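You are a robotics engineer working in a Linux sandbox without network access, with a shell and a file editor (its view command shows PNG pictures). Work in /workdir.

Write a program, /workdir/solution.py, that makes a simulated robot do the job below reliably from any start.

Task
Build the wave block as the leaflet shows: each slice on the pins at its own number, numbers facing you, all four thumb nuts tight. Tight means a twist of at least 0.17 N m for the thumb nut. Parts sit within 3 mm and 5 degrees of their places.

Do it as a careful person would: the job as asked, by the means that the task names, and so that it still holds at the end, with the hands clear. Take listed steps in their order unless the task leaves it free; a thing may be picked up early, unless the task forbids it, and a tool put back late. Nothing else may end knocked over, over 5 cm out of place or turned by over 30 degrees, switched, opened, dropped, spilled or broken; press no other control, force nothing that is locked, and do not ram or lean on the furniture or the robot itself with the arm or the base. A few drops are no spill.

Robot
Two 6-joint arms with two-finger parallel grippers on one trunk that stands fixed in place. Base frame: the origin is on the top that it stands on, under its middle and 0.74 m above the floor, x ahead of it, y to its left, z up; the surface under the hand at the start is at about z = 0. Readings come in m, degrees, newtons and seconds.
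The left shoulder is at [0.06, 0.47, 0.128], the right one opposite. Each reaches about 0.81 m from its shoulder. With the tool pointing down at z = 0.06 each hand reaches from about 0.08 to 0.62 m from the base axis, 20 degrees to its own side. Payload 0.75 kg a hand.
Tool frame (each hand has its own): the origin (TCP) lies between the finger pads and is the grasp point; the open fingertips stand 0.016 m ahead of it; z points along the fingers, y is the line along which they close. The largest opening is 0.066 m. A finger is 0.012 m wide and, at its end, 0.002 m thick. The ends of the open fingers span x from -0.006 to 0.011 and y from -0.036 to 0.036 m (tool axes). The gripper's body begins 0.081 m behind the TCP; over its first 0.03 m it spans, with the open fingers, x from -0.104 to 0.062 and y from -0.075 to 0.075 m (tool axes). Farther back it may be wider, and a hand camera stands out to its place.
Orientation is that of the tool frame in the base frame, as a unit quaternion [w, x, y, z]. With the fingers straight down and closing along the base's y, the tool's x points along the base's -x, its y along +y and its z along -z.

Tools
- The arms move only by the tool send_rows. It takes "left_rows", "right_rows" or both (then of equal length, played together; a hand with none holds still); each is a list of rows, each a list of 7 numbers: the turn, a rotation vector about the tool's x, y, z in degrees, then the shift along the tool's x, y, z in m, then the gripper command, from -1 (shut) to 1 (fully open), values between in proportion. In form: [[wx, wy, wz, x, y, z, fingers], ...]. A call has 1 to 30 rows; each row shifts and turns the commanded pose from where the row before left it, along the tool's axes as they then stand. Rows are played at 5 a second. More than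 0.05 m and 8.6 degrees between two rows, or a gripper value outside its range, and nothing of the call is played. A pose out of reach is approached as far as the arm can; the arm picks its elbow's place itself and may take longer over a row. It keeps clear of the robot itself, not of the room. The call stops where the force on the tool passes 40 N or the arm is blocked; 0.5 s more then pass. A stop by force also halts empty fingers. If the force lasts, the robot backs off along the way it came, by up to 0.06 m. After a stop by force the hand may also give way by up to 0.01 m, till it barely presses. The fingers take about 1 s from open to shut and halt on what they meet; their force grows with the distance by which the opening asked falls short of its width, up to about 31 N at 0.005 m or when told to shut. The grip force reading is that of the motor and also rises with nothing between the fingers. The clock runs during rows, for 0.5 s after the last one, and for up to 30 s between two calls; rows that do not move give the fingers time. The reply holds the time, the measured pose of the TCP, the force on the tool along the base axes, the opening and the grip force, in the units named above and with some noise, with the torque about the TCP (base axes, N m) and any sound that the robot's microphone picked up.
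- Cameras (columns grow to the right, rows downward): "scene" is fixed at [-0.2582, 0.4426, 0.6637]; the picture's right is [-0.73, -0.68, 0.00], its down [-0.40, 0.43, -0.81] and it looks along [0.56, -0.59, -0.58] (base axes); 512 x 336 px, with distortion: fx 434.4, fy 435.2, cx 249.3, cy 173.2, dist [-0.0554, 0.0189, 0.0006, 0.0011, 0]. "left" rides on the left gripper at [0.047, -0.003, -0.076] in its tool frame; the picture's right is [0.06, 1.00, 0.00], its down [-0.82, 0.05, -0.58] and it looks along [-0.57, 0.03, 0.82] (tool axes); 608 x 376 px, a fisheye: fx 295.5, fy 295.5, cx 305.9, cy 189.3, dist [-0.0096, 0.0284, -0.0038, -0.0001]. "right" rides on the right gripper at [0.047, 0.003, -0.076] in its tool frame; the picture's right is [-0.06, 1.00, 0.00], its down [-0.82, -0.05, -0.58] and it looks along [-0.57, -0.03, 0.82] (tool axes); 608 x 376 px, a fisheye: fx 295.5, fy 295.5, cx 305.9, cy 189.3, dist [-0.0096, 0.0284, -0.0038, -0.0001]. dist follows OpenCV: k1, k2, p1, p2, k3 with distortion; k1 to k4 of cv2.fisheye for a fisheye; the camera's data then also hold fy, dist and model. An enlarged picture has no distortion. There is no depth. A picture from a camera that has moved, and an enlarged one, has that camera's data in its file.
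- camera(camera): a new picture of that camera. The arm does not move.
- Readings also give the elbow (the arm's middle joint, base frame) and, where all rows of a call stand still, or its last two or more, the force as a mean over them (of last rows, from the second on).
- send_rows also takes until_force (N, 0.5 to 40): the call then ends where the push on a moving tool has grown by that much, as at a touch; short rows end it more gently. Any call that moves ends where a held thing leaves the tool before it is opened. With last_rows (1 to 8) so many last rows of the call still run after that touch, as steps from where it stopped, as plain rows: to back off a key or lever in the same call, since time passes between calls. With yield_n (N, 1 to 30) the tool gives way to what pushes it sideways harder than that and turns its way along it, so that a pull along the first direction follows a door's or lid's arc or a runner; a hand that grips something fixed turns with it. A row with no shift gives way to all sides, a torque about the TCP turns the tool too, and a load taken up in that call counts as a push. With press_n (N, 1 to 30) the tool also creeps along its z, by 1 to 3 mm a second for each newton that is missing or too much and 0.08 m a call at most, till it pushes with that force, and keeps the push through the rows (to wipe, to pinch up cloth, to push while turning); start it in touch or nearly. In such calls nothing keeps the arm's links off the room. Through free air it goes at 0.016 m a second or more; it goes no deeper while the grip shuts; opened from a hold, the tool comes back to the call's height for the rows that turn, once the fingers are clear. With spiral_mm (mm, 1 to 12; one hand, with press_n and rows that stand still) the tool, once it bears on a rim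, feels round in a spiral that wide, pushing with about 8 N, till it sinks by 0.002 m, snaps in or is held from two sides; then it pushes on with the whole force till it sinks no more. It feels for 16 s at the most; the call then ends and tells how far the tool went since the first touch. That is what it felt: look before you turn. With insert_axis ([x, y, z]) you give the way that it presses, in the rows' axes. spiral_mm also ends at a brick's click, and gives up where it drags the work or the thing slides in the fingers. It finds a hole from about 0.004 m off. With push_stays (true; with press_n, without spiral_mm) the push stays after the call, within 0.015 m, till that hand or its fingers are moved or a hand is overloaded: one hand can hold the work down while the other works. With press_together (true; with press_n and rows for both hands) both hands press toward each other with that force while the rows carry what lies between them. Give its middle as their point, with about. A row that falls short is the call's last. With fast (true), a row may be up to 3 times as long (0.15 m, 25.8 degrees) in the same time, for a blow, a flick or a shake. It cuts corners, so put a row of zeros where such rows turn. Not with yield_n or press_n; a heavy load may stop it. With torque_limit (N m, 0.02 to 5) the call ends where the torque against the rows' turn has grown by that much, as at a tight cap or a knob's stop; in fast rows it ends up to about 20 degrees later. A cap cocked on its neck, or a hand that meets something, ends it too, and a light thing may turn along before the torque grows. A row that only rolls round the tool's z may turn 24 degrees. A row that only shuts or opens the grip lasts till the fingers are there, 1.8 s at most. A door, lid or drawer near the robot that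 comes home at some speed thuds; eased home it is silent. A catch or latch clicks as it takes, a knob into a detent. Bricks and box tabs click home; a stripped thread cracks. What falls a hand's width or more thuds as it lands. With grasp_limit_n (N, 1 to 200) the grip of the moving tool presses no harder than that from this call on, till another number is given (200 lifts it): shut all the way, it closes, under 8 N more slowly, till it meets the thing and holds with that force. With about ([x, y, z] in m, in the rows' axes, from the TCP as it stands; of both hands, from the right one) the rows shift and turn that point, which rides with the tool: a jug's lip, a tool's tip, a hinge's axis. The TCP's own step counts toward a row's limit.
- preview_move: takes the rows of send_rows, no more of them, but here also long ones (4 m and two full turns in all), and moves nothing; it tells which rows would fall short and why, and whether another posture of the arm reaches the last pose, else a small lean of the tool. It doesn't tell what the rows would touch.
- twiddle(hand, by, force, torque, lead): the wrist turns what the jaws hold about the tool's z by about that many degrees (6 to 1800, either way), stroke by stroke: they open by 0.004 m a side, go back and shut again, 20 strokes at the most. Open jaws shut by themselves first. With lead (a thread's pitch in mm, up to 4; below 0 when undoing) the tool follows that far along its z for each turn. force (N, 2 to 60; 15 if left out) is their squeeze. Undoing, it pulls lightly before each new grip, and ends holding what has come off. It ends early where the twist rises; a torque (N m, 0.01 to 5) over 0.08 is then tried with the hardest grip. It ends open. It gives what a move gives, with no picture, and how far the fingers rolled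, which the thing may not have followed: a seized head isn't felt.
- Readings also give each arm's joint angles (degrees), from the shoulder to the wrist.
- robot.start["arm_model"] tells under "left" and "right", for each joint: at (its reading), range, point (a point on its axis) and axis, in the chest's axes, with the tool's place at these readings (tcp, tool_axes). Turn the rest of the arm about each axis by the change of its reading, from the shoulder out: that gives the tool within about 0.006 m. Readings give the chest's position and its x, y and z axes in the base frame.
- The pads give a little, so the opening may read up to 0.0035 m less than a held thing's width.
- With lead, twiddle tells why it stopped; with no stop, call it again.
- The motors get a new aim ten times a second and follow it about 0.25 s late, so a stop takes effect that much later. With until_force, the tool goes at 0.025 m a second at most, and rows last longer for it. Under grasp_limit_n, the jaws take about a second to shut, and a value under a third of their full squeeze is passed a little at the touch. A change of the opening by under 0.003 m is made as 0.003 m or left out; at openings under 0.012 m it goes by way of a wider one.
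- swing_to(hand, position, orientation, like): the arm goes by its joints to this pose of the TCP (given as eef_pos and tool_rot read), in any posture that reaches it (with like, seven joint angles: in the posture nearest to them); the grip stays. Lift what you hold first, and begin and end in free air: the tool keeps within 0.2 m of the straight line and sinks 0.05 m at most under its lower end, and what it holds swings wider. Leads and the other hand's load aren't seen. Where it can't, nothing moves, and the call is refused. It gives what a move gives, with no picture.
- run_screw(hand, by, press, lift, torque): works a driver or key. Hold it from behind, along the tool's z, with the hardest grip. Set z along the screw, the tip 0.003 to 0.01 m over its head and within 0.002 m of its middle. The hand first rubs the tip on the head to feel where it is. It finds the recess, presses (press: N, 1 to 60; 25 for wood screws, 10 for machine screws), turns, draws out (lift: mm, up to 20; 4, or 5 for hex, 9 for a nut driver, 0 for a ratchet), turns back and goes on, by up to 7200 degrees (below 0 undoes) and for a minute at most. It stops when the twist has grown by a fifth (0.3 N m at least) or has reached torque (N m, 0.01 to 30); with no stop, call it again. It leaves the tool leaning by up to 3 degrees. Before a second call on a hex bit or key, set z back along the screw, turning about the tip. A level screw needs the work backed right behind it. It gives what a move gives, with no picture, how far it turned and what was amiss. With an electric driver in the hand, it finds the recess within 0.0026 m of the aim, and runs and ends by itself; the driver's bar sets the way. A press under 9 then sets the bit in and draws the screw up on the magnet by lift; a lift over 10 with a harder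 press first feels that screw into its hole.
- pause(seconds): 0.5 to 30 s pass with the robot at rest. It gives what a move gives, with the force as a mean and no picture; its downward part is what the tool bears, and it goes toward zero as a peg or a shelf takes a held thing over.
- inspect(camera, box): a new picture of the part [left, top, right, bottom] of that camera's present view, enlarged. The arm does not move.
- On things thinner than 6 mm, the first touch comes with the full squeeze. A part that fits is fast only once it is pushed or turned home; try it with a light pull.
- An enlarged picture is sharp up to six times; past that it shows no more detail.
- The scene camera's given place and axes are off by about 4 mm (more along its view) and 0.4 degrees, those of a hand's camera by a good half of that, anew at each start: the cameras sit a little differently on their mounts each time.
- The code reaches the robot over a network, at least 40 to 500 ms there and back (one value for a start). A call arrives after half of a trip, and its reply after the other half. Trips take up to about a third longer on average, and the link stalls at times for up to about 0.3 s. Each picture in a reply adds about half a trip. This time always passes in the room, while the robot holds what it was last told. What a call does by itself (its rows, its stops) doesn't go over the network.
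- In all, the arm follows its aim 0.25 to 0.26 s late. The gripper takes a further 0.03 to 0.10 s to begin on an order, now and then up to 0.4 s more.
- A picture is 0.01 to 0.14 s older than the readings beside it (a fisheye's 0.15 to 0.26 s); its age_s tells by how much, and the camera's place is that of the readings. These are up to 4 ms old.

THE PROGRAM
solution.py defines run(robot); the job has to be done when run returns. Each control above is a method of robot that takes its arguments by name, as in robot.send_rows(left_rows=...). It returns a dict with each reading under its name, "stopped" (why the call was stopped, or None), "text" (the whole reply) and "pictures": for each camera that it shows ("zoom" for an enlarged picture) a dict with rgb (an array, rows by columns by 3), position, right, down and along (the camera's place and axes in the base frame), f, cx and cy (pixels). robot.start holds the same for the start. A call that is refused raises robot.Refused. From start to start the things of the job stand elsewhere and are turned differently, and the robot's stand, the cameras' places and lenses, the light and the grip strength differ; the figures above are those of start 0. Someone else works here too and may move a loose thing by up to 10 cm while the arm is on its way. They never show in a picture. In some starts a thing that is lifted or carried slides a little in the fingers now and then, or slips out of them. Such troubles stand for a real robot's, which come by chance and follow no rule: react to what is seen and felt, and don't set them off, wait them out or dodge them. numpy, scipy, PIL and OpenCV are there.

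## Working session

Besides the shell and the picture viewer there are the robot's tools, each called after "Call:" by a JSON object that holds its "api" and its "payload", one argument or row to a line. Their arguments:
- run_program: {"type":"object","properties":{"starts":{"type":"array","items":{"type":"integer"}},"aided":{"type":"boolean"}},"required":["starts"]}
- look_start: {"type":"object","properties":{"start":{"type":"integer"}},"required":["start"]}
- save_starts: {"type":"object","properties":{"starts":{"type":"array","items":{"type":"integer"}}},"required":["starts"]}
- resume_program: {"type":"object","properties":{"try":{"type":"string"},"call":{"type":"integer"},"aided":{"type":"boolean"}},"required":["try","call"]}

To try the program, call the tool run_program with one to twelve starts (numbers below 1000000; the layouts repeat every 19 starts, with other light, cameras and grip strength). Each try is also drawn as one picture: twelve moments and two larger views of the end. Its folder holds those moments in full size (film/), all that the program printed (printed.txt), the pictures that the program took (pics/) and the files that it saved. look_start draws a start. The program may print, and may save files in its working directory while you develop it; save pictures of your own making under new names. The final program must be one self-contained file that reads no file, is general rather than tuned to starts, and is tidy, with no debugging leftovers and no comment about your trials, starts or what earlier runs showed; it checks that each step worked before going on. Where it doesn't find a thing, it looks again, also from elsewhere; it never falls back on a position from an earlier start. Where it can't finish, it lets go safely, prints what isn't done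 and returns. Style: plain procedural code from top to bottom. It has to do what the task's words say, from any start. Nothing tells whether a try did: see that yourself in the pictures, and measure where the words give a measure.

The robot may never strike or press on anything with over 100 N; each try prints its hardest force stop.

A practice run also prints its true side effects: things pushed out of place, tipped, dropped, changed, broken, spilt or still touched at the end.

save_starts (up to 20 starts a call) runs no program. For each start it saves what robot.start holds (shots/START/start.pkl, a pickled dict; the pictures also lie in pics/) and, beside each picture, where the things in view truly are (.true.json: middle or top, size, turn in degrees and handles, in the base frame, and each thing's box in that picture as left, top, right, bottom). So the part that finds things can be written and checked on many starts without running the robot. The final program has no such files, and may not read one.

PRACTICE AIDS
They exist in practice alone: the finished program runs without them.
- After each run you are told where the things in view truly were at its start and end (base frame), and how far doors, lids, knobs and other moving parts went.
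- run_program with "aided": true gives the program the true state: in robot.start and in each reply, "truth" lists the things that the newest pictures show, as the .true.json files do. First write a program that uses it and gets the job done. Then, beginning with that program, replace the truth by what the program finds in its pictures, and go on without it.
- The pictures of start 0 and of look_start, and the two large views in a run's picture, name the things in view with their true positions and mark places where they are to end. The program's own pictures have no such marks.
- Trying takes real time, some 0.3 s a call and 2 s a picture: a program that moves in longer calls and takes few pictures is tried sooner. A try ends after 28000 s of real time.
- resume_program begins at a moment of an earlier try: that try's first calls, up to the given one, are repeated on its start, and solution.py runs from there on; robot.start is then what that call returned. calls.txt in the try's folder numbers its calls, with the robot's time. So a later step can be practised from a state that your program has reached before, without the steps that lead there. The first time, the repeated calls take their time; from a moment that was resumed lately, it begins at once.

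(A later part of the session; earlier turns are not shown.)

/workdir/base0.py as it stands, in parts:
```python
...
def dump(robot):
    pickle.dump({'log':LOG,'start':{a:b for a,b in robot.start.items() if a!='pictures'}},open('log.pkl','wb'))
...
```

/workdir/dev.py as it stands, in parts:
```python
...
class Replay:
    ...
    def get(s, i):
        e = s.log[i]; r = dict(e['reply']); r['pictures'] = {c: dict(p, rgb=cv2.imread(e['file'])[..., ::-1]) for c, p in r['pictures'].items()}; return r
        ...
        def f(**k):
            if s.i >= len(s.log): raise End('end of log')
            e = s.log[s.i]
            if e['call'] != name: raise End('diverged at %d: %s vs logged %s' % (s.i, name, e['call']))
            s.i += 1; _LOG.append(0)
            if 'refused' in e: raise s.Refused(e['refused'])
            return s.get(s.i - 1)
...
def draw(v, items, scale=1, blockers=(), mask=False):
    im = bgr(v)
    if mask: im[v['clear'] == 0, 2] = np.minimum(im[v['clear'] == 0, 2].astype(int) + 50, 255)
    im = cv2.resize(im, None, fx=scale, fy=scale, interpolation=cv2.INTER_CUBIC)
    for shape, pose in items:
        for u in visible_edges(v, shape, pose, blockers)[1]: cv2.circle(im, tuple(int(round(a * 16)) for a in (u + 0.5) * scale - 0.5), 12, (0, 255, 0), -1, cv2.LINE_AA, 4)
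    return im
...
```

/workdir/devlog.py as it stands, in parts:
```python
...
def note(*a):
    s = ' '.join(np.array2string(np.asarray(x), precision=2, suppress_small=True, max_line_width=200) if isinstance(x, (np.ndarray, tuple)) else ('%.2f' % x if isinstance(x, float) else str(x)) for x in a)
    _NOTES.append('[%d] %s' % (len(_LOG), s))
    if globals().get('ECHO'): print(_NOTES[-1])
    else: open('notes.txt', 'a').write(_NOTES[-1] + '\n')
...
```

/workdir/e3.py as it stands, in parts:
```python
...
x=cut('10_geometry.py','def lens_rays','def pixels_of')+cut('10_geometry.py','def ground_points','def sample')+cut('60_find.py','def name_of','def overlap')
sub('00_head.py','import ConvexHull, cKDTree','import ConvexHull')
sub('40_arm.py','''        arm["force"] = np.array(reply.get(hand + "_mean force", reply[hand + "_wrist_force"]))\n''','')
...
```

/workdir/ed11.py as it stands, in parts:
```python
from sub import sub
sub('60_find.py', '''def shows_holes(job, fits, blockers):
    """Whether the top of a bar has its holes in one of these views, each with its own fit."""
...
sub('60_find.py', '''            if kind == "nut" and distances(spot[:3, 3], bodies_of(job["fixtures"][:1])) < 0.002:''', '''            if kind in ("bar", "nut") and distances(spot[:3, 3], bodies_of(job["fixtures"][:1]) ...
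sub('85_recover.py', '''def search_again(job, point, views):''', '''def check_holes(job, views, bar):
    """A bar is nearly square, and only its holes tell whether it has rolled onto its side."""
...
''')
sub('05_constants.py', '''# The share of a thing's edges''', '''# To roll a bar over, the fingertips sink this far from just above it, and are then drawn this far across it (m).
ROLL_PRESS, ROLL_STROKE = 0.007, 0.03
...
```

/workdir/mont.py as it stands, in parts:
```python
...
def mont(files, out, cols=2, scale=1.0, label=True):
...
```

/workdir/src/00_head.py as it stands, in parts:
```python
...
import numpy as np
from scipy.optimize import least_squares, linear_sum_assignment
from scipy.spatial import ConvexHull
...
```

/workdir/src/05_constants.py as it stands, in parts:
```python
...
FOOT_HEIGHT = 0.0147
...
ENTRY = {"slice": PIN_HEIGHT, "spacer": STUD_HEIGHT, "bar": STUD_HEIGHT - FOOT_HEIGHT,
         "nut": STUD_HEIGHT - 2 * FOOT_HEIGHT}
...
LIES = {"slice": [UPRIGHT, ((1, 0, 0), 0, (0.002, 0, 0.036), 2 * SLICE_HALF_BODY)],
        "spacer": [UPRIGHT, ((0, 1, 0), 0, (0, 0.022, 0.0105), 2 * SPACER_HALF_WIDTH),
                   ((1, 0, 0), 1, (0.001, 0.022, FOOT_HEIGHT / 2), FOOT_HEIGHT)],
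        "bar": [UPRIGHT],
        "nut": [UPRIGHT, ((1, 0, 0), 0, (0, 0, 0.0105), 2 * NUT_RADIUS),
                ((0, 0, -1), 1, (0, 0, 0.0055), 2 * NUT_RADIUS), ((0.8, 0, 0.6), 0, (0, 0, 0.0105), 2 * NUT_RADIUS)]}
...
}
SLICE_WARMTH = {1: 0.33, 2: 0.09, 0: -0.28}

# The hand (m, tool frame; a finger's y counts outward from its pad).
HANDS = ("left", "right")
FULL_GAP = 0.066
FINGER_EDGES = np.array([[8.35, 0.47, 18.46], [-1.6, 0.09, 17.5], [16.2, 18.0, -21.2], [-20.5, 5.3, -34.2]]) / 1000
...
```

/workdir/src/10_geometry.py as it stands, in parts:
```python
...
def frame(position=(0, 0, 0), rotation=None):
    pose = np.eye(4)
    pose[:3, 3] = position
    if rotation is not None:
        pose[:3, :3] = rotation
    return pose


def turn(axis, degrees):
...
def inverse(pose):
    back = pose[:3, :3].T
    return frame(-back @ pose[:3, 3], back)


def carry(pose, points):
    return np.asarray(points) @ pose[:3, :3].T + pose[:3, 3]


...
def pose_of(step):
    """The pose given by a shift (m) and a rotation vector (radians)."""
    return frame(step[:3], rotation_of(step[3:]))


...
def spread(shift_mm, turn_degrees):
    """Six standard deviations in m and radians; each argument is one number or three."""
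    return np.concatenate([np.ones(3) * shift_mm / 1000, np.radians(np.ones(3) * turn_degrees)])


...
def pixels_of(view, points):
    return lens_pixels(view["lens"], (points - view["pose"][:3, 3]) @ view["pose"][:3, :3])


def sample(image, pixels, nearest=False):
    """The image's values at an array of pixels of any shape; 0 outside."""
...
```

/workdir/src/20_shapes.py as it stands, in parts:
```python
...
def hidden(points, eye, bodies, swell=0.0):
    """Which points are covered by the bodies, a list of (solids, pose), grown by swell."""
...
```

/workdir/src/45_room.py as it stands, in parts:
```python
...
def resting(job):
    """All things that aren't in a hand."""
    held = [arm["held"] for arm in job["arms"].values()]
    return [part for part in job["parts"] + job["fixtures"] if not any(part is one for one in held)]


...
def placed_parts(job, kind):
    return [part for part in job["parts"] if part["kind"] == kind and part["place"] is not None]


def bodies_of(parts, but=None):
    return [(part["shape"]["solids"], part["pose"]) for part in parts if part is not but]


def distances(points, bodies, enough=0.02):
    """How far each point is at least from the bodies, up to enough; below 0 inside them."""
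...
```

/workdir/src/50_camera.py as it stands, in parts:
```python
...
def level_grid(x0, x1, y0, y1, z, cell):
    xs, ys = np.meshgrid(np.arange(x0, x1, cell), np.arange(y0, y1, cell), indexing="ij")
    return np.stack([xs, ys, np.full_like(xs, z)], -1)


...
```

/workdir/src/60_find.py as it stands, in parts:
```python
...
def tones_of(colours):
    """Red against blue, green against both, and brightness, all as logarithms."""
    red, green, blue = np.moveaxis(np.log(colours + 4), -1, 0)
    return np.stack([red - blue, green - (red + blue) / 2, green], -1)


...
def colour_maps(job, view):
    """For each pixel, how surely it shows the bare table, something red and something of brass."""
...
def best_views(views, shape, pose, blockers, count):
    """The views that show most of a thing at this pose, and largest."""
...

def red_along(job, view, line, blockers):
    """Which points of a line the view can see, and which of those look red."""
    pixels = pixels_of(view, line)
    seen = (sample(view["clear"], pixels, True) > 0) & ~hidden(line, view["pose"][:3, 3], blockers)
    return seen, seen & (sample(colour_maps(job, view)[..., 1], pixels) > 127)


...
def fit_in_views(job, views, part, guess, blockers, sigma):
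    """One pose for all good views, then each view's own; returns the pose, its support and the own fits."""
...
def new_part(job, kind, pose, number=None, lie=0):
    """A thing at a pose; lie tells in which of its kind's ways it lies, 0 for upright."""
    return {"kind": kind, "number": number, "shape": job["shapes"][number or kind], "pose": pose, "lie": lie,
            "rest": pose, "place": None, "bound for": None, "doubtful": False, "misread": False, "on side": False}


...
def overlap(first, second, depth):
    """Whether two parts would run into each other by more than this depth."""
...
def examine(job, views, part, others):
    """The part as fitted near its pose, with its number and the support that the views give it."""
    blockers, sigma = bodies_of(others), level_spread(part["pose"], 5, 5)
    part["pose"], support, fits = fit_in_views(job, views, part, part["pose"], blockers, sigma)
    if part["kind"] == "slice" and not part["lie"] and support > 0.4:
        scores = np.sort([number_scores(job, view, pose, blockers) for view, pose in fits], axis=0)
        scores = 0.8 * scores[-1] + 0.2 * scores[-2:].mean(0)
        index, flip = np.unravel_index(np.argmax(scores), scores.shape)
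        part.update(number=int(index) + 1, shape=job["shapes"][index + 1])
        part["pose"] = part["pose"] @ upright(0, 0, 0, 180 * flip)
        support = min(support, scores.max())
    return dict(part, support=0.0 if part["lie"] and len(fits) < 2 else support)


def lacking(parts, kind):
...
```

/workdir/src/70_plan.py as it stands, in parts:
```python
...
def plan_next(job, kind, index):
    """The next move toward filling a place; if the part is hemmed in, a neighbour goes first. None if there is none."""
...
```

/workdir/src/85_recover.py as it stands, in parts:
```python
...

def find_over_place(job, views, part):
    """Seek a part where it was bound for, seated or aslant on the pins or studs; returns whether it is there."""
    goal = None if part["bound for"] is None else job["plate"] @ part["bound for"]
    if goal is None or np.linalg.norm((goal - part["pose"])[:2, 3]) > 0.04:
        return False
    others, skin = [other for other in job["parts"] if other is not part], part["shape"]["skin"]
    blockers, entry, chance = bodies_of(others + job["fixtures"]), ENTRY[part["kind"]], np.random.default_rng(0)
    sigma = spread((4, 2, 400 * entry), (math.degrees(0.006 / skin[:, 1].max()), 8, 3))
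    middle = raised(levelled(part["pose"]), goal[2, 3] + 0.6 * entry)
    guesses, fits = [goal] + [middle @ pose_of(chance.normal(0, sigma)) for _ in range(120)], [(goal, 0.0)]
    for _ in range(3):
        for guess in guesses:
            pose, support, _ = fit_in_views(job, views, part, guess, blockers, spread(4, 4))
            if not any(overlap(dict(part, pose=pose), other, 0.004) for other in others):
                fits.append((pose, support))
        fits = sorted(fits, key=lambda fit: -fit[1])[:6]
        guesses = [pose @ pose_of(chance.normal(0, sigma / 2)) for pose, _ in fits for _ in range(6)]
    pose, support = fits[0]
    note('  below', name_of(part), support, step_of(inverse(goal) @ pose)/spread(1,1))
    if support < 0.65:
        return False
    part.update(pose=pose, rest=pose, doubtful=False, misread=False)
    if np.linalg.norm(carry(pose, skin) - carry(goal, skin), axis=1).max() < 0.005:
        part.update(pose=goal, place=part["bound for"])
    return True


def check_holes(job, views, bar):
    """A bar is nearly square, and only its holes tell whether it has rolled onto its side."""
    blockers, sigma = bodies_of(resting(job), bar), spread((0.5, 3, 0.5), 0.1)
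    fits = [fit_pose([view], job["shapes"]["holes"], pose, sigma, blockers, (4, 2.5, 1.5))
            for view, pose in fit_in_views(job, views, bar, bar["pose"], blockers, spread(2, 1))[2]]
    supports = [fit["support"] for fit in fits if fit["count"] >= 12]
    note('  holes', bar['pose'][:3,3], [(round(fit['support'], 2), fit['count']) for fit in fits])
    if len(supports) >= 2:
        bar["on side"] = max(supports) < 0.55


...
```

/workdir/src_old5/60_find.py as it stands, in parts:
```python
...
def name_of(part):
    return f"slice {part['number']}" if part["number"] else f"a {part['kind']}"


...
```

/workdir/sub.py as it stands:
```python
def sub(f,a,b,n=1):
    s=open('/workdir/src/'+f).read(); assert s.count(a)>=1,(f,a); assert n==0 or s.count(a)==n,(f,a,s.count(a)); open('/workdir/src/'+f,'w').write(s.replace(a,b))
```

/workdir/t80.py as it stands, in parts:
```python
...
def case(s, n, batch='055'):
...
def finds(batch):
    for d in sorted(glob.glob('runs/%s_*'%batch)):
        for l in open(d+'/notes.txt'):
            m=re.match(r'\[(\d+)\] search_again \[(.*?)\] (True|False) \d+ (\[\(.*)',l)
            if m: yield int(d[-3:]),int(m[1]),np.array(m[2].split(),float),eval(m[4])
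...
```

```bash
cd /workdir; cat > t81.py <<'E'
exec(open('t80.py').read().split("if __name__")[0])
for s,n,pt,fs in finds('055'):
    if not any(f[0]=='a spacer' for f in fs): continue
    job,views=case(s,n)
    for name,lie,xy,sup in fs:
        part=min(job['parts'],key=lambda p:np.linalg.norm(p['pose'][:2,3]-xy))
        if part['kind']!='spacer': continue
        c=np.vstack([x['corners'] for x in part['shape']['solids']]); pts=carry(part['pose'],c.mean(0)+0.7*(part['shape']['skin']-c.mean(0)))
        out=[]
        for v in views:
            px=pixels_of(v,pts); ok=(sample(v['clear'],px,True)>0)&~hidden(pts,v['pose'][:3,3],bodies_of(resting(job),part))
            if ok.sum()>5:
                t=tones_of(sample(v['image'],px)[ok])-job['arms'][v['hand']]['table tone']
                out.append([round(float(x),2) for x in np.percentile(t[:,0],[5,50,95])])
        print(s,n,name,lie,xy,sup,out)
E
python3 t81.py 2>&1 | cut -c1-200; grep -n -E "plan a|FAILED|NOT PICKED|gripped|put|stopped|LOST|seated" runs/055_start240/notes.txt | sed -n '/^[0-9]*:\[7[0-9][0-9]\]/p' | cut -c1-170 | head -30;  grep -n -E "plan a|FAILED|NOT PICKED|gripped|put|stopped|LOST|seated" runs/055_start249/notes.txt | sed -n '/^[0-9]*:\[6[0-9][0-9]\]/p' | cut -c1-170 | head -30
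```

```text
240 410 a spacer 0 [0.263, 0.517] 0.63 [[0.25, 0.32, 0.34], [0.2, 0.33, 0.34], [0.12, 0.33, 0.34]]
240 486 a spacer 0 [0.474, -0.262] 0.88 [[0.18, 0.23, 0.26], [0.11, 0.23, 0.25], [0.21, 0.23, 0.26], [0.18, 0.24, 0.26]]
240 552 a spacer 2 [0.335, -0.124] 0.68 [[0.0, 0.03, 0.15], [0.01, 0.03, 0.11], [-0.13, -0.02, 0.1]]
240 711 a spacer 0 [0.339, 0.062] 0.88 [[0.21, 0.23, 0.26], [0.19, 0.24, 0.5], [0.05, 0.21, 0.24]]
240 795 a spacer 0 [0.348, 0.063] 0.9 [[0.04, 0.22, 0.25], [0.1, 0.22, 0.24], [0.01, 0.2, 0.24], [0.0, 0.2, 0.23]]
240 812 a spacer 0 [0.353, 0.059] 0.69 [[0.17, 0.22, 0.25], [0.13, 0.22, 0.24], [0.01, 0.2, 0.24]]
241 436 a spacer 0 [0.352, 0.328] 0.61 [[0.54, 1.55, 1.83]]
241 445 a spacer 0 [0.307, 0.545] 0.62 [[0.29, 0.31, 0.35], [0.29, 0.33, 0.36]]
241 1087 a spacer 0 [0.143, 0.015] 0.94 [[0.21, 0.25, 0.28], [0.21, 0.24, 0.28], [0.21, 0.25, 0.28], [0.1, 0.24, 0.28]]
241 1104 a spacer 2 [0.262, 0.521] 0.66 [[0.32, 0.35, 0.37], [0.33, 0.35, 0.36], [0.32, 0.35, 0.36], [0.24, 0.34, 0.37]]
242 376 a spacer 0 [0.457, -0.065] 0.92 [[0.06, 0.25, 0.28], [0.06, 0.24, 0.27], [0.19, 0.25, 0.27], [0.24, 0.26, 0.27]]
242 469 a spacer 2 [0.569, 0.457] 0.64 [[0.34, 0.39, 0.41], [0.29, 0.37, 0.41], [0.29, 0.32, 0.39]]
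242 490 a spacer 2 [0.567, 0.528] 0.74 [[0.18, 0.33, 0.4], [0.2, 0.36, 0.41], [0.16, 0.33, 0.4], [0.31, 0.37, 0.41]]
243 374 a spacer 0 [0.459, -0.083] 0.94 [[0.14, 0.24, 0.29], [0.17, 0.25, 0.3], [0.23, 0.26, 0.3], [0.05, 0.21, 0.29]]
243 416 a spacer 0 [0.47, -0.272] 0.93 [[0.2, 0.26, 0.28], [0.16, 0.25, 0.31], [0.23, 0.25, 0.28], [0.12, 0.25, 0.28]]
244 447 a spacer 2 [0.391, -0.041] 0.9 [[0.21, 0.23, 0.25], [0.08, 0.23, 1.14], [0.09, 0.23, 0.55], [0.2, 0.23, 0.26]]
244 458 a spacer 0 [0.475, -0.327] 0.92 [[0.21, 0.24, 0.26], [0.2, 0.23, 0.26], [0.21, 0.24, 0.26], [0.07, 0.22, 0.26]]
244 521 a spacer 2 [0.252, 0.102] 0.94 [[0.19, 0.22, 0.25], [0.02, 0.23, 0.25], [0.01, 0.22, 0.25], [-0.0, 0.21, 0.24]]
245 376 a spacer 0 [0.386, -0.027] 0.79 [[0.2, 0.25, 0.27], [0.15, 0.24, 0.27], [0.17, 0.25, 0.28], [0.23, 0.25, 0.27]]
245 422 a spacer 2 [0.432, -0.285] 0.87 [[0.22, 0.24, 0.26], [0.15, 0.24, 0.27], [0.11, 0.24, 0.26], [0.14, 0.24, 0.27]]
246 427 a spacer 2 [0.377, -0.25] 0.89 [[0.24, 0.25, 0.26], [0.14, 0.24, 0.26], [0.19, 0.24, 0.26], [0.1, 0.24, 0.26]]
247 407 a spacer 0 [0.157, 0.098] 0.83 [[0.19, 0.24, 0.27], [0.07, 0.23, 0.27], [0.2, 0.24, 0.27], [0.19, 0.24, 0.27]]
247 564 a spacer 2 [0.366, 0.372] 0.65 [[0.48, 0.51, 0.56], [0.47, 0.5, 0.54], [0.5, 0.55, 0.58]]
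247 572 a spacer 0 [0.522, 0.418] 0.61 [[0.3, 0.31, 0.32], [0.31, 0.32, 0.37]]
247 694 a spacer 2 [0.366, 0.378] 0.64 [[0.46, 0.5, 0.55], [0.48, 0.51, 0.53], [0.51, 0.56, 0.59]]
248 394 a spacer 0 [0.472, 0.018] 0.94 [[0.12, 0.24, 0.27], [0.12, 0.24, 0.27], [0.07, 0.24, 0.26], [0.21, 0.23, 0.26]]
248 435 a spacer 2 [0.339, -0.161] 0.74 [[0.02, 0.06, 0.13], [0.02, 0.04, 0.22], [0.01, 0.05, 0.25]]
248 468 a spacer 0 [0.362, -0.28] 0.87 [[0.21, 0.24, 0.27], [0.13, 0.24, 0.27]]
249 614 a spacer 0 [0.343, -0.03] 0.79 [[0.22, 0.25, 0.26], [0.23, 0.24, 0.25], [0.19, 0.24, 0.32]]
250 413 a spacer 0 [0.466, -0.063] 0.8 [[0.22, 0.26, 0.28], [0.23, 0.26, 0.27], [0.11, 0.25, 0.27], [0.05, 0.2, 0.26]]
250 458 a spacer 0 [0.469, -0.217] 0.8 [[0.21, 0.25, 0.28], [0.2, 0.25, 0.27], [0.24, 0.26, 0.28], [0.1, 0.24, 0.28]]
251 380 a spacer 0 [0.388, -0.071] 0.91 [[0.24, 0.25, 0.27], [0.24, 0.25, 0.27], [0.23, 0.25, 1.32], [0.21, 0.24, 0.26]]
251 453 a spacer 0 [0.394, -0.074] 0.89 [[0.21, 0.25, 0.26], [0.22, 0.25, 0.26], [0.24, 0.25, 0.27], [0.09, 0.25, 0.28]]
644:[711] plan a spacer [0.34 0.06] cost inf
645:[711] plan a spacer [0.34 0.06] cost inf
646:[711] plan a bar [0.38 0.01] cost 9.94 table [ 0.42 -0.02] [('right', -12, 0, 14)]
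657:[722] gripped a bar right 13.40 14.00 [-0.29 -1.04 -0.16  0.02 -0.12  0.2 ]
658:[723] stopped: stopped in row 9 (right hand): the held thing left the tool; the commanded pose is now the measured one
659:[723] FAILED a bar [(0.0, [0.413, -0.015, 0.058])]
661:[725] LOST 0
674:[735] plan a spacer [0.34 0.06] cost 8.48 seat [ 0.27 -0.3 ] [('right', 25, 0, 22)]
683:[744] gripped a spacer right 20.80 21.80 [-1.06 -1.09  1.17  0.04 -0.48  0.16]
685:[747] FAILED a spacer [(0.0, [0.352, 0.021, 0.078])]
687:[749] LOST 0
477:[614] plan a spacer [ 0.34 -0.03] cost inf
478:[614] plan a spacer [ 0.34 -0.03] cost inf
479:[614] plan a bar [ 0.37 -0.13] cost 9.43 table [0.18 0.02] [('right', -12, 0, 14)]
487:[621] gripped a bar right 13.50 14.00 [ 0.7   0.19  0.12  0.2   0.12 -0.06]
489:[625] put a bar [0.95 2.25 0.76] [-1.6 -4.5  7.6]
490:[626] plan a spacer [ 0.34 -0.03] cost inf
491:[626] plan a spacer [ 0.34 -0.03] cost inf
492:[626] plan a bar [ 0.42 -0.13] cost 9.50 table [ 0.42 -0.04] [('right', 0, 0, 14)]
498:[633] gripped a bar right 13.50 14.00 [ 1.32  0.3  -0.56 -0.52  0.13  0.23]
500:[637] put a bar [1.13 2.15 1.59] [ 7.   8.5 -2. ]
501:[638] plan a spacer [ 0.34 -0.03] cost inf
502:[638] plan a spacer [ 0.34 -0.03] cost inf
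503:[638] plan a bar [ 0.42 -0.04] cost 9.76 table [0.42 0.  ] [('right', -12, 0, 14)]
511:[646] gripped a bar right 13.50 14.00 [ 0.96 -0.4   0.17  0.26  0.14  0.15]
513:[650] put a bar [2.56 0.99 1.74] [2.3 1.7 1.5]
514:[651] plan a spacer [ 0.34 -0.03] cost inf
515:[651] plan a spacer [ 0.34 -0.03] cost inf
516:[651] plan a bar [0.42 0.  ] cost 10.14 table [0.42 0.02] [('left', -12, 0, 14)]
526:[662] gripped a bar left 13.50 14.00 [ 0.09  1.01  0.65 -0.24 -0.18  0.1 ]
528:[666] put a bar [ 1.17 -0.36  0.49] [ 2.  -0.6  2. ]
529:[667] plan a spacer [ 0.34 -0.03] cost inf
530:[667] plan a spacer [ 0.34 -0.03] cost inf
531:[667] plan a bar [0.42 0.02] cost 9.93 table [0.42 0.  ] [('left', -12, 0, 14)]
541:[677] gripped a bar left 13.50 14.00 [ 0.2  -0.6  -0.39  0.18  0.04  0.13]
542:[678] stopped: stopped in row 7 (left hand): the held thing left the tool; the commanded pose is now the measured one
543:[678] FAILED a bar [(0.0, [0.419, 0.0, 0.04])]
545:[680] LOST 0
554:[690] plan a spacer [ 0.34 -0.03] cost inf
555:[690] plan a spacer [ 0.34 -0.03] cost inf
556:[690] plan a bar [0.42 0.01] cost 10.85 table [0.42 0.04] [('left', 12, 0, 14)]
```

```bash
cd /workdir; rm -rf src_old12; cat > ed12.py <<'E'
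from sub import sub
sub('00_head.py','from scipy.optimize import','from scipy.ndimage import label\nfrom scipy.optimize import')
sub('05_constants.py','''SLICE_WARMTH = {1: 0.33, 2: 0.09, 0: -0.28}
''','''SLICE_WARMTH = {1: 0.33, 2: 0.09, 0: -0.28}

# The least and the most warmth, greenness and brightness that black spacers and brass nuts have beside the table.
TONES = {"spacer": ((0.12, -0.15, -3.0), (0.33, 0.15, -0.35)), "nut": ((0.7, 0.18, -2.0), (2.5, 0.6, 2.0))}
''')
sub('60_find.py','''def red_along(job, view, line, blockers):
    """Which points of a line the view can see, and which of those look red."""
    pixels = pixels_of(view, line)
    seen = (sample(view["clear"], pixels, True) > 0) & ~hidden(line, view["pose"][:3, 3], blockers)
    return seen, seen & (sample(colour_maps(job, view)[..., 1], pixels) > 127)
''','''def in_sight(view, points, blockers):
    return (sample(view["clear"], pixels_of(view, points), True) > 0) & ~hidden(points, view["pose"][:3, 3], blockers)


def red_along(job, view, line, blockers):
    """Which points of a line the view can see, and which of those look red."""
    seen = in_sight(view, line, blockers)
    return seen, seen & (sample(colour_maps(job, view)[..., 1], pixels_of(view, line)) > 127)


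def count_colour(job, views, kind, points, blockers):
    """For each point, how many views can see it, and how many of those show the colour of a spacer or a nut there."""
    (least, most), counts = TONES[kind], []
    for view in views:
        tones = tones_of(sample(view["image"], pixels_of(view, points))) - job["arms"][view["hand"]]["table tone"]
        seen = in_sight(view, points, blockers)
        counts.append([seen, seen & np.all((least < tones) & (tones < most), axis=-1)])
    return np.sum(counts, axis=0)


def has_its_colour(job, views, part, blockers):
    """Whether a spacer or a nut shows its colour; shadows and other things may have edges like theirs."""
    skin, views = part["shape"]["skin"], best_views(views, part["shape"], part["pose"], blockers, 4)
    core = carry(part["pose"], 0.4 * skin.mean(0) + 0.6 * skin)
    seen, coloured = count_colour(job, views, part["kind"], core, blockers).sum(1) if views else (0, 0)
    note('  colour', name_of(part), part['pose'][:2,3], coloured / max(seen, 1), len(views)) if globals().get('COL') else 0
    return coloured > 0.6 * seen
''')
sub('60_find.py','''        support = min(support, scores.max())
    return dict(''','''        support = min(support, scores.max())
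    if part["kind"] in TONES and support > 0.4 and not has_its_colour(job, views, part, blockers):
        support = 0.0
    return dict(''')
sub('85_recover.py','''def find_over_place(job, views, part):''','''def hunt(job, views, part, guesses, sigma):
    """The best pose and support of a part that may lie any way, from these guesses and from around the best fits."""
    others, fits = [other for other in job["parts"] if other is not part], [(guesses[0], 0.0)]
    blockers, chance = bodies_of(others + job["fixtures"]), np.random.default_rng(0)
    for _ in range(3):
        for guess in guesses:
            pose, support, _ = fit_in_views(job, views, part, guess, blockers, spread(4, 4))
            if not any(overlap(dict(part, pose=pose), other, 0.004) for other in others):
                fits.append((pose, support))
        fits = sorted(fits, key=lambda fit: -fit[1])[:6]
        guesses = [pose @ pose_of(chance.normal(0, sigma)) for pose, _ in fits for _ in range(6)]
    return fits[0]


def find_over_place(job, views, part):''')
sub('85_recover.py','''    others, skin = [other for other in job["parts"] if other is not part], part["shape"]["skin"]
    blockers, entry, chance = bodies_of(others + job["fixtures"]), ENTRY[part["kind"]], np.random.default_rng(0)
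''','''    skin, entry, chance = part["shape"]["skin"], ENTRY[part["kind"]], np.random.default_rng(0)
''')
sub('85_recover.py','''    guesses, fits = [goal] + [middle @ pose_of(chance.normal(0, sigma)) for _ in range(120)], [(goal, 0.0)]
    for _ in range(3):
        for guess in guesses:
            pose, support, _ = fit_in_views(job, views, part, guess, blockers, spread(4, 4))
            if not any(overlap(dict(part, pose=pose), other, 0.004) for other in others):
                fits.append((pose, support))
        fits = sorted(fits, key=lambda fit: -fit[1])[:6]
        guesses = [pose @ pose_of(chance.normal(0, sigma / 2)) for pose, _ in fits for _ in range(6)]
    pose, support = fits[0]
''','''    guesses = [goal] + [middle @ pose_of(chance.normal(0, sigma)) for _ in range(120)]
    pose, support = hunt(job, views, part, guesses, sigma / 2)
''')
sub('85_recover.py','''def check_holes(job, views, bar):''','''def clouds_of(job, views, kind, area):
    """The three largest clouds of points over an area, outside all known things, that show this kind's colour."""
    grid = np.array([level_grid(*area, height, 0.004) for height in np.arange(0.004, 0.11, 0.004)])
    inside = np.array([count_colour(job, views, kind, layer, ())[1] >= 2 for layer in grid])
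    if inside.any():
        known = bodies_of(resting(job))
        seen, coloured = count_colour(job, views, kind, grid[inside], known)
        inside[inside] = (coloured >= np.maximum(seen, 2)) & (distances(grid[inside], known + job["room"]) > 0.001)
    labels = label(inside)[0]
    sizes = np.bincount(labels[inside])
    return [grid[labels == index] for index in np.argsort(-sizes)[:3] if sizes[index] > 15]


def fallen_part(job, kind, pose):
    """A spacer or a nut at any pose, with its own axes so chosen that it lies nearest to one of its kind's ways."""
    middle = frame((0, 0, FOOT_HEIGHT / 2))
    turns = [turn("z", yaw) for yaw in range(0, 360, 3 if kind == "nut" else 180)]
    turns += [turn(axis, 180) for axis in "xy" if kind == "spacer"]
    ways = [(pose @ middle @ frame(rotation=rotation) @ inverse(middle), lie)
            for rotation in turns for lie in range(len(LIES[kind]))]
    pose, lie = max(ways, key=lambda way: way[0][2, :3] @ LIES[kind][way[1]][0])
    return new_part(job, kind, pose, lie=lie)


def find_perched(job, views, kind, area):
    """Seek a spacer or a nut that has come to lie on other things or to lean on them; returns a list of it, or []."""
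    part = new_part(job, kind, np.eye(4))
    for cloud in clouds_of(job, views, kind, area):
        if kind == "spacer":
            length = np.linalg.eigh(np.cov(cloud.T))[1][:, 2]
            axes = Rotation.align_vectors([length], [(0, 1, 0)])[0].as_matrix()
            ways = [frame(shift * length, axes @ turn("y", roll)) for roll in range(0, 180, 20)
                    for shift in (0, -0.012, 0.012)]
        else:
            ways = [frame(rotation=turn("z", yaw) @ turn("y", tilt)) for tilt in (0, 180, 90, 53)
                    for yaw in range(0, 360, 20 if tilt % 180 else 360)]
        guesses = [frame(cloud.mean(0)) @ way @ frame((0, 0, -FOOT_HEIGHT / 2)) for way in ways]
        pose, support = hunt(job, views, part, guesses, spread(2, 4))
        found = fallen_part(job, kind, pose)
        note('  perched', kind, len(cloud), cloud.mean(0)*1000, pose[:3,3]*1000, found['lie'], found['pose'][2,:3], support)
        if support > 0.62 and has_its_colour(job, views, found, bodies_of(resting(job))):
            return [found]
    return []


def check_holes(job, views, bar):''')
E
python3 ed12.py; grep -n "def hidden" -A22 src/20_shapes.py src/45_room.py -h; grep -n "def sample" -A12 src/10_geometry.py
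cat > t82.py <<'E'
exec(open('t80.py').read().split("if __name__")[0])
ims=[]
for s,n,kind,pt in [(240,397,'spacer',(0.4,-0.07)),(241,376,'spacer',(0.27,0)),(249,394,'spacer',(0.32,0)),(242,434,'spacer',(0.33,-0.25)),(247,453,'spacer',(0.22,-0.3)),(243,606,'nut',(0.31,-0.3)),(243,819,'nut',(0.26,-0.05))]:
    job,views=case(s,n); t=time.time(); print('==',s,n)
    f=find_perched(job,views,kind,(pt[0]-.16,pt[0]+.16,pt[1]-.16,pt[1]+.16)); print(time.time()-t)
    if f:
        for v in views:
            im=draw(v,[(f[0]['shape'],f[0]['pose'])],3,bodies_of(resting(job))); u=(pixels_of(v,carry(f[0]['pose'],[[0,0,.007]]))[0]*3).astype(int)
            im=cv2.copyMakeBorder(im,600,600,600,600,cv2.BORDER_CONSTANT); ims.append(im[max(u[1]+450,0):max(u[1]+450,0)+300,max(u[0]+420,0):max(u[0]+420,0)+360])
        job['parts']+=f; t=time.time(); plan_next(job,kind,len(placed_parts(job,kind))) ; print('plan time',time.time()-t)
        pickle.dump({k:v for k,v in job.items() if k!='robot'},open('v/job_%d_%d.pkl'%(s,n),'wb'))
mont(ims,'v.png',4)
E
python3 t82.py 2>&1 | cut -c1-200
```

```text
202:def hidden(points, eye, bodies, swell=0.0):
203-    """Which points are covered by the bodies, a list of (solids, pose), grown by swell."""
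204-    covered = np.zeros(len(points), bool)
205-    for solids, pose in bodies:
206-        back = inverse(pose)
207-        start, origin = carry(back, points), carry(back, eye)
208-        way = origin - start
209-        length = np.einsum("ij,ij->i", way, way)
210-        for solid in solids:
211-            middle = solid["corners"].mean(0)
212-            reach = np.linalg.norm(solid["corners"] - middle, axis=1).max() + 2 * max(swell, 0)
213-            share = np.clip(np.einsum("ij,ij->i", middle - start, way) / length, 0, 1)
214-            near = np.nonzero(np.linalg.norm(start + share[:, None] * way - middle, axis=1) < reach)[0]
215-            if len(near) == 0:
216-                continue
217-            height = start[near] @ solid["planes"][:, :3].T + solid["planes"][:, 3] - swell
218-            rate = way[near] @ solid["planes"][:, :3].T
219-            crossing = -height / np.where(np.abs(rate) < 1e-12, 1e-12, rate)
220-            enter = np.where(rate <= -1e-12, crossing, 0).max(1)
221-            leave = np.where(rate > -1e-12, crossing, 1).min(1)
222-            covered[near] |= np.maximum(enter, 0) < np.minimum(leave, 1)
223-    return covered
224-
107:def sample(image, pixels, nearest=False):
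108-    """The image's values at an array of pixels of any shape; 0 outside."""
109-    flat = np.clip(pixels.reshape(-1, 2), -50, 5000).astype(np.float32)
110-    count = len(flat)
111-    flat = np.pad(flat, ((0, -count % 256 if count else 256), (0, 0))).reshape(-1, 256, 2)
112-    values = cv2.remap(image, flat, None, cv2.INTER_NEAREST if nearest else cv2.INTER_LINEAR)
113-    return values.reshape((-1,) + image.shape[2:])[:count].reshape(pixels.shape[:-1] + image.shape[2:])
114-
115-
== 240 397
Traceback (most recent call last):
  File "/workdir/t82.py", line 5, in <module>
    f=find_perched(job,views,kind,(pt[0]-.16,pt[0]+.16,pt[1]-.16,pt[1]+.16)); print(time.time()-t)
  File "/workdir/src/85_recover.py", line 96, in find_perched
    for cloud in clouds_of(job, views, kind, area):
                 ~~~~~~~~~^^^^^^^^^^^^^^^^^^^^^^^^
  File "/workdir/src/85_recover.py", line 72, in clouds_of
    inside = np.array([count_colour(job, views, kind, layer, ())[1] >= 2 for layer in grid])
                       ~~~~~~~~~~~~^^^^^^^^^^^^^^^^^^^^^^^^^^^^^
  File "/workdir/src/60_find.py", line 106, in count_colour
    seen = in_sight(view, points, blockers)
  File "/workdir/src/60_find.py", line 92, in in_sight
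    return (sample(view["clear"], pixels_of(view, points), True) > 0) & ~hidden(points, view["pose"][:3, 3], blockers)
           ~~~~~~~~~~~~~~~~~~~~~~~~~~~~~~~~~~~~~~~~~~~~~~~~~~~~~~~~~~~^~~~~~~~~~~~~~~~~~~~~~~~~~~~~~~~~~~~~~~~~~~~~~~~
ValueError: operands could not be broadcast together with shapes (81,80) (81,) 
```

```bash
cd /workdir; python3 - <<'E'
from sub import sub
sub('85_recover.py','''    inside = np.array([count_colour(job, views, kind, layer, ())[1] >= 2 for layer in grid])
''','''    inside = count_colour(job, views, kind, grid.reshape(-1, 3), ())[1].reshape(grid.shape[:3]) >= 2
''')
E
python3 t82.py 2>&1 | cut -c1-200
```

```text
== 240 397
[0]   perched spacer 442 [402.34 -63.48  29.32] [407.19 -68.32  27.29] 2 [ 1. -0. -0.] 0.84
9.456696033477783
[0] plan a spacer [ 0.41 -0.07] cost 5.62 table [0.14 0.01] [('right', 0, 0, 15)]
plan time 2.8780269622802734
== 241 376
[0]   perched spacer 619 [272.49   7.82  30.18] [272.54   6.81  29.43] 0 [-0.01 -0.    1.  ] 0.93
9.230544805526733
[0] plan a spacer [0.27 0.01] cost 18.90 seat [0.27 0.  ] [('left', 25, 12, 22)]
plan time 2.4590985774993896
== 249 394
[0]   perched spacer 742 [324.57 -26.47  33.7 ] [329.88 -32.49  38.34] 0 [0.19 0.6  0.78] 0.82
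9.523319721221924
[0] plan a spacer [ 0.33 -0.02] cost 24.92 table [ 0.16 -0.06] [('right', -12, 12, 22)]
plan time 1.5491647720336914
== 242 434
[0]   perched spacer 1445 [ 181.92 -381.52   86.88] [ 181.74 -389.     81.98] 2 [ 0.76 -0.53 -0.38] 0.42
[0]   perched spacer 456 [ 338.79 -231.25   17.76] [ 333.03 -230.54   10.  ] 2 [ 1. -0.  0.] 0.89
13.1703360080719
[0] plan a spacer [ 0.33 -0.23] cost inf
[0] plan a spacer [ 0.33 -0.23] cost inf
[0] plan a bar [ 0.35 -0.15] cost 8.81 table [ 0.16 -0.04] [('right', 0, 0, 14)]
plan time 6.100155591964722
== 247 453
[0]   perched spacer 389 [ 148.35 -350.16   19.72] [ 156.4  -341.49   12.6 ] 2 [1.   0.03 0.01] 0.61
[0]   perched spacer 138 [ 113.25 -402.67  100.38] [ 129.81 -407.14   99.81] 0 [-0.59 -0.23  0.77] 0.28
[0]   perched spacer 64 [  97.19 -376.06    9.06] [  98.35 -382.45   -0.43] 2 [0.97 0.08 0.24] 0.39
16.52412509918213
== 243 606
[0]   perched nut 96 [ 314.17 -262.29   51.38] [ 313.78 -262.51   59.74] 2 [ 0.01 -0.01 -1.  ] 0.88
10.754230499267578
[0] plan a nut [ 0.31 -0.26] cost 8.22 table [0.14 0.06] [('right', 0, 0, 24)]
plan time 2.297877550125122
== 243 819
[0]   perched nut 123 [288.65  -1.12  41.46] [288.33  -0.18  28.77] 0 [0.01 0.01 1.  ] 0.80
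10.516748666763306
[0] plan a nut [0.35 0.31] cost inf
[0] plan a nut [ 0.29 -0.  ] cost inf
[0] plan a nut [0.35 0.31] cost inf
[0] plan a nut [ 0.29 -0.  ] cost inf
plan time 1.1055126190185547
```

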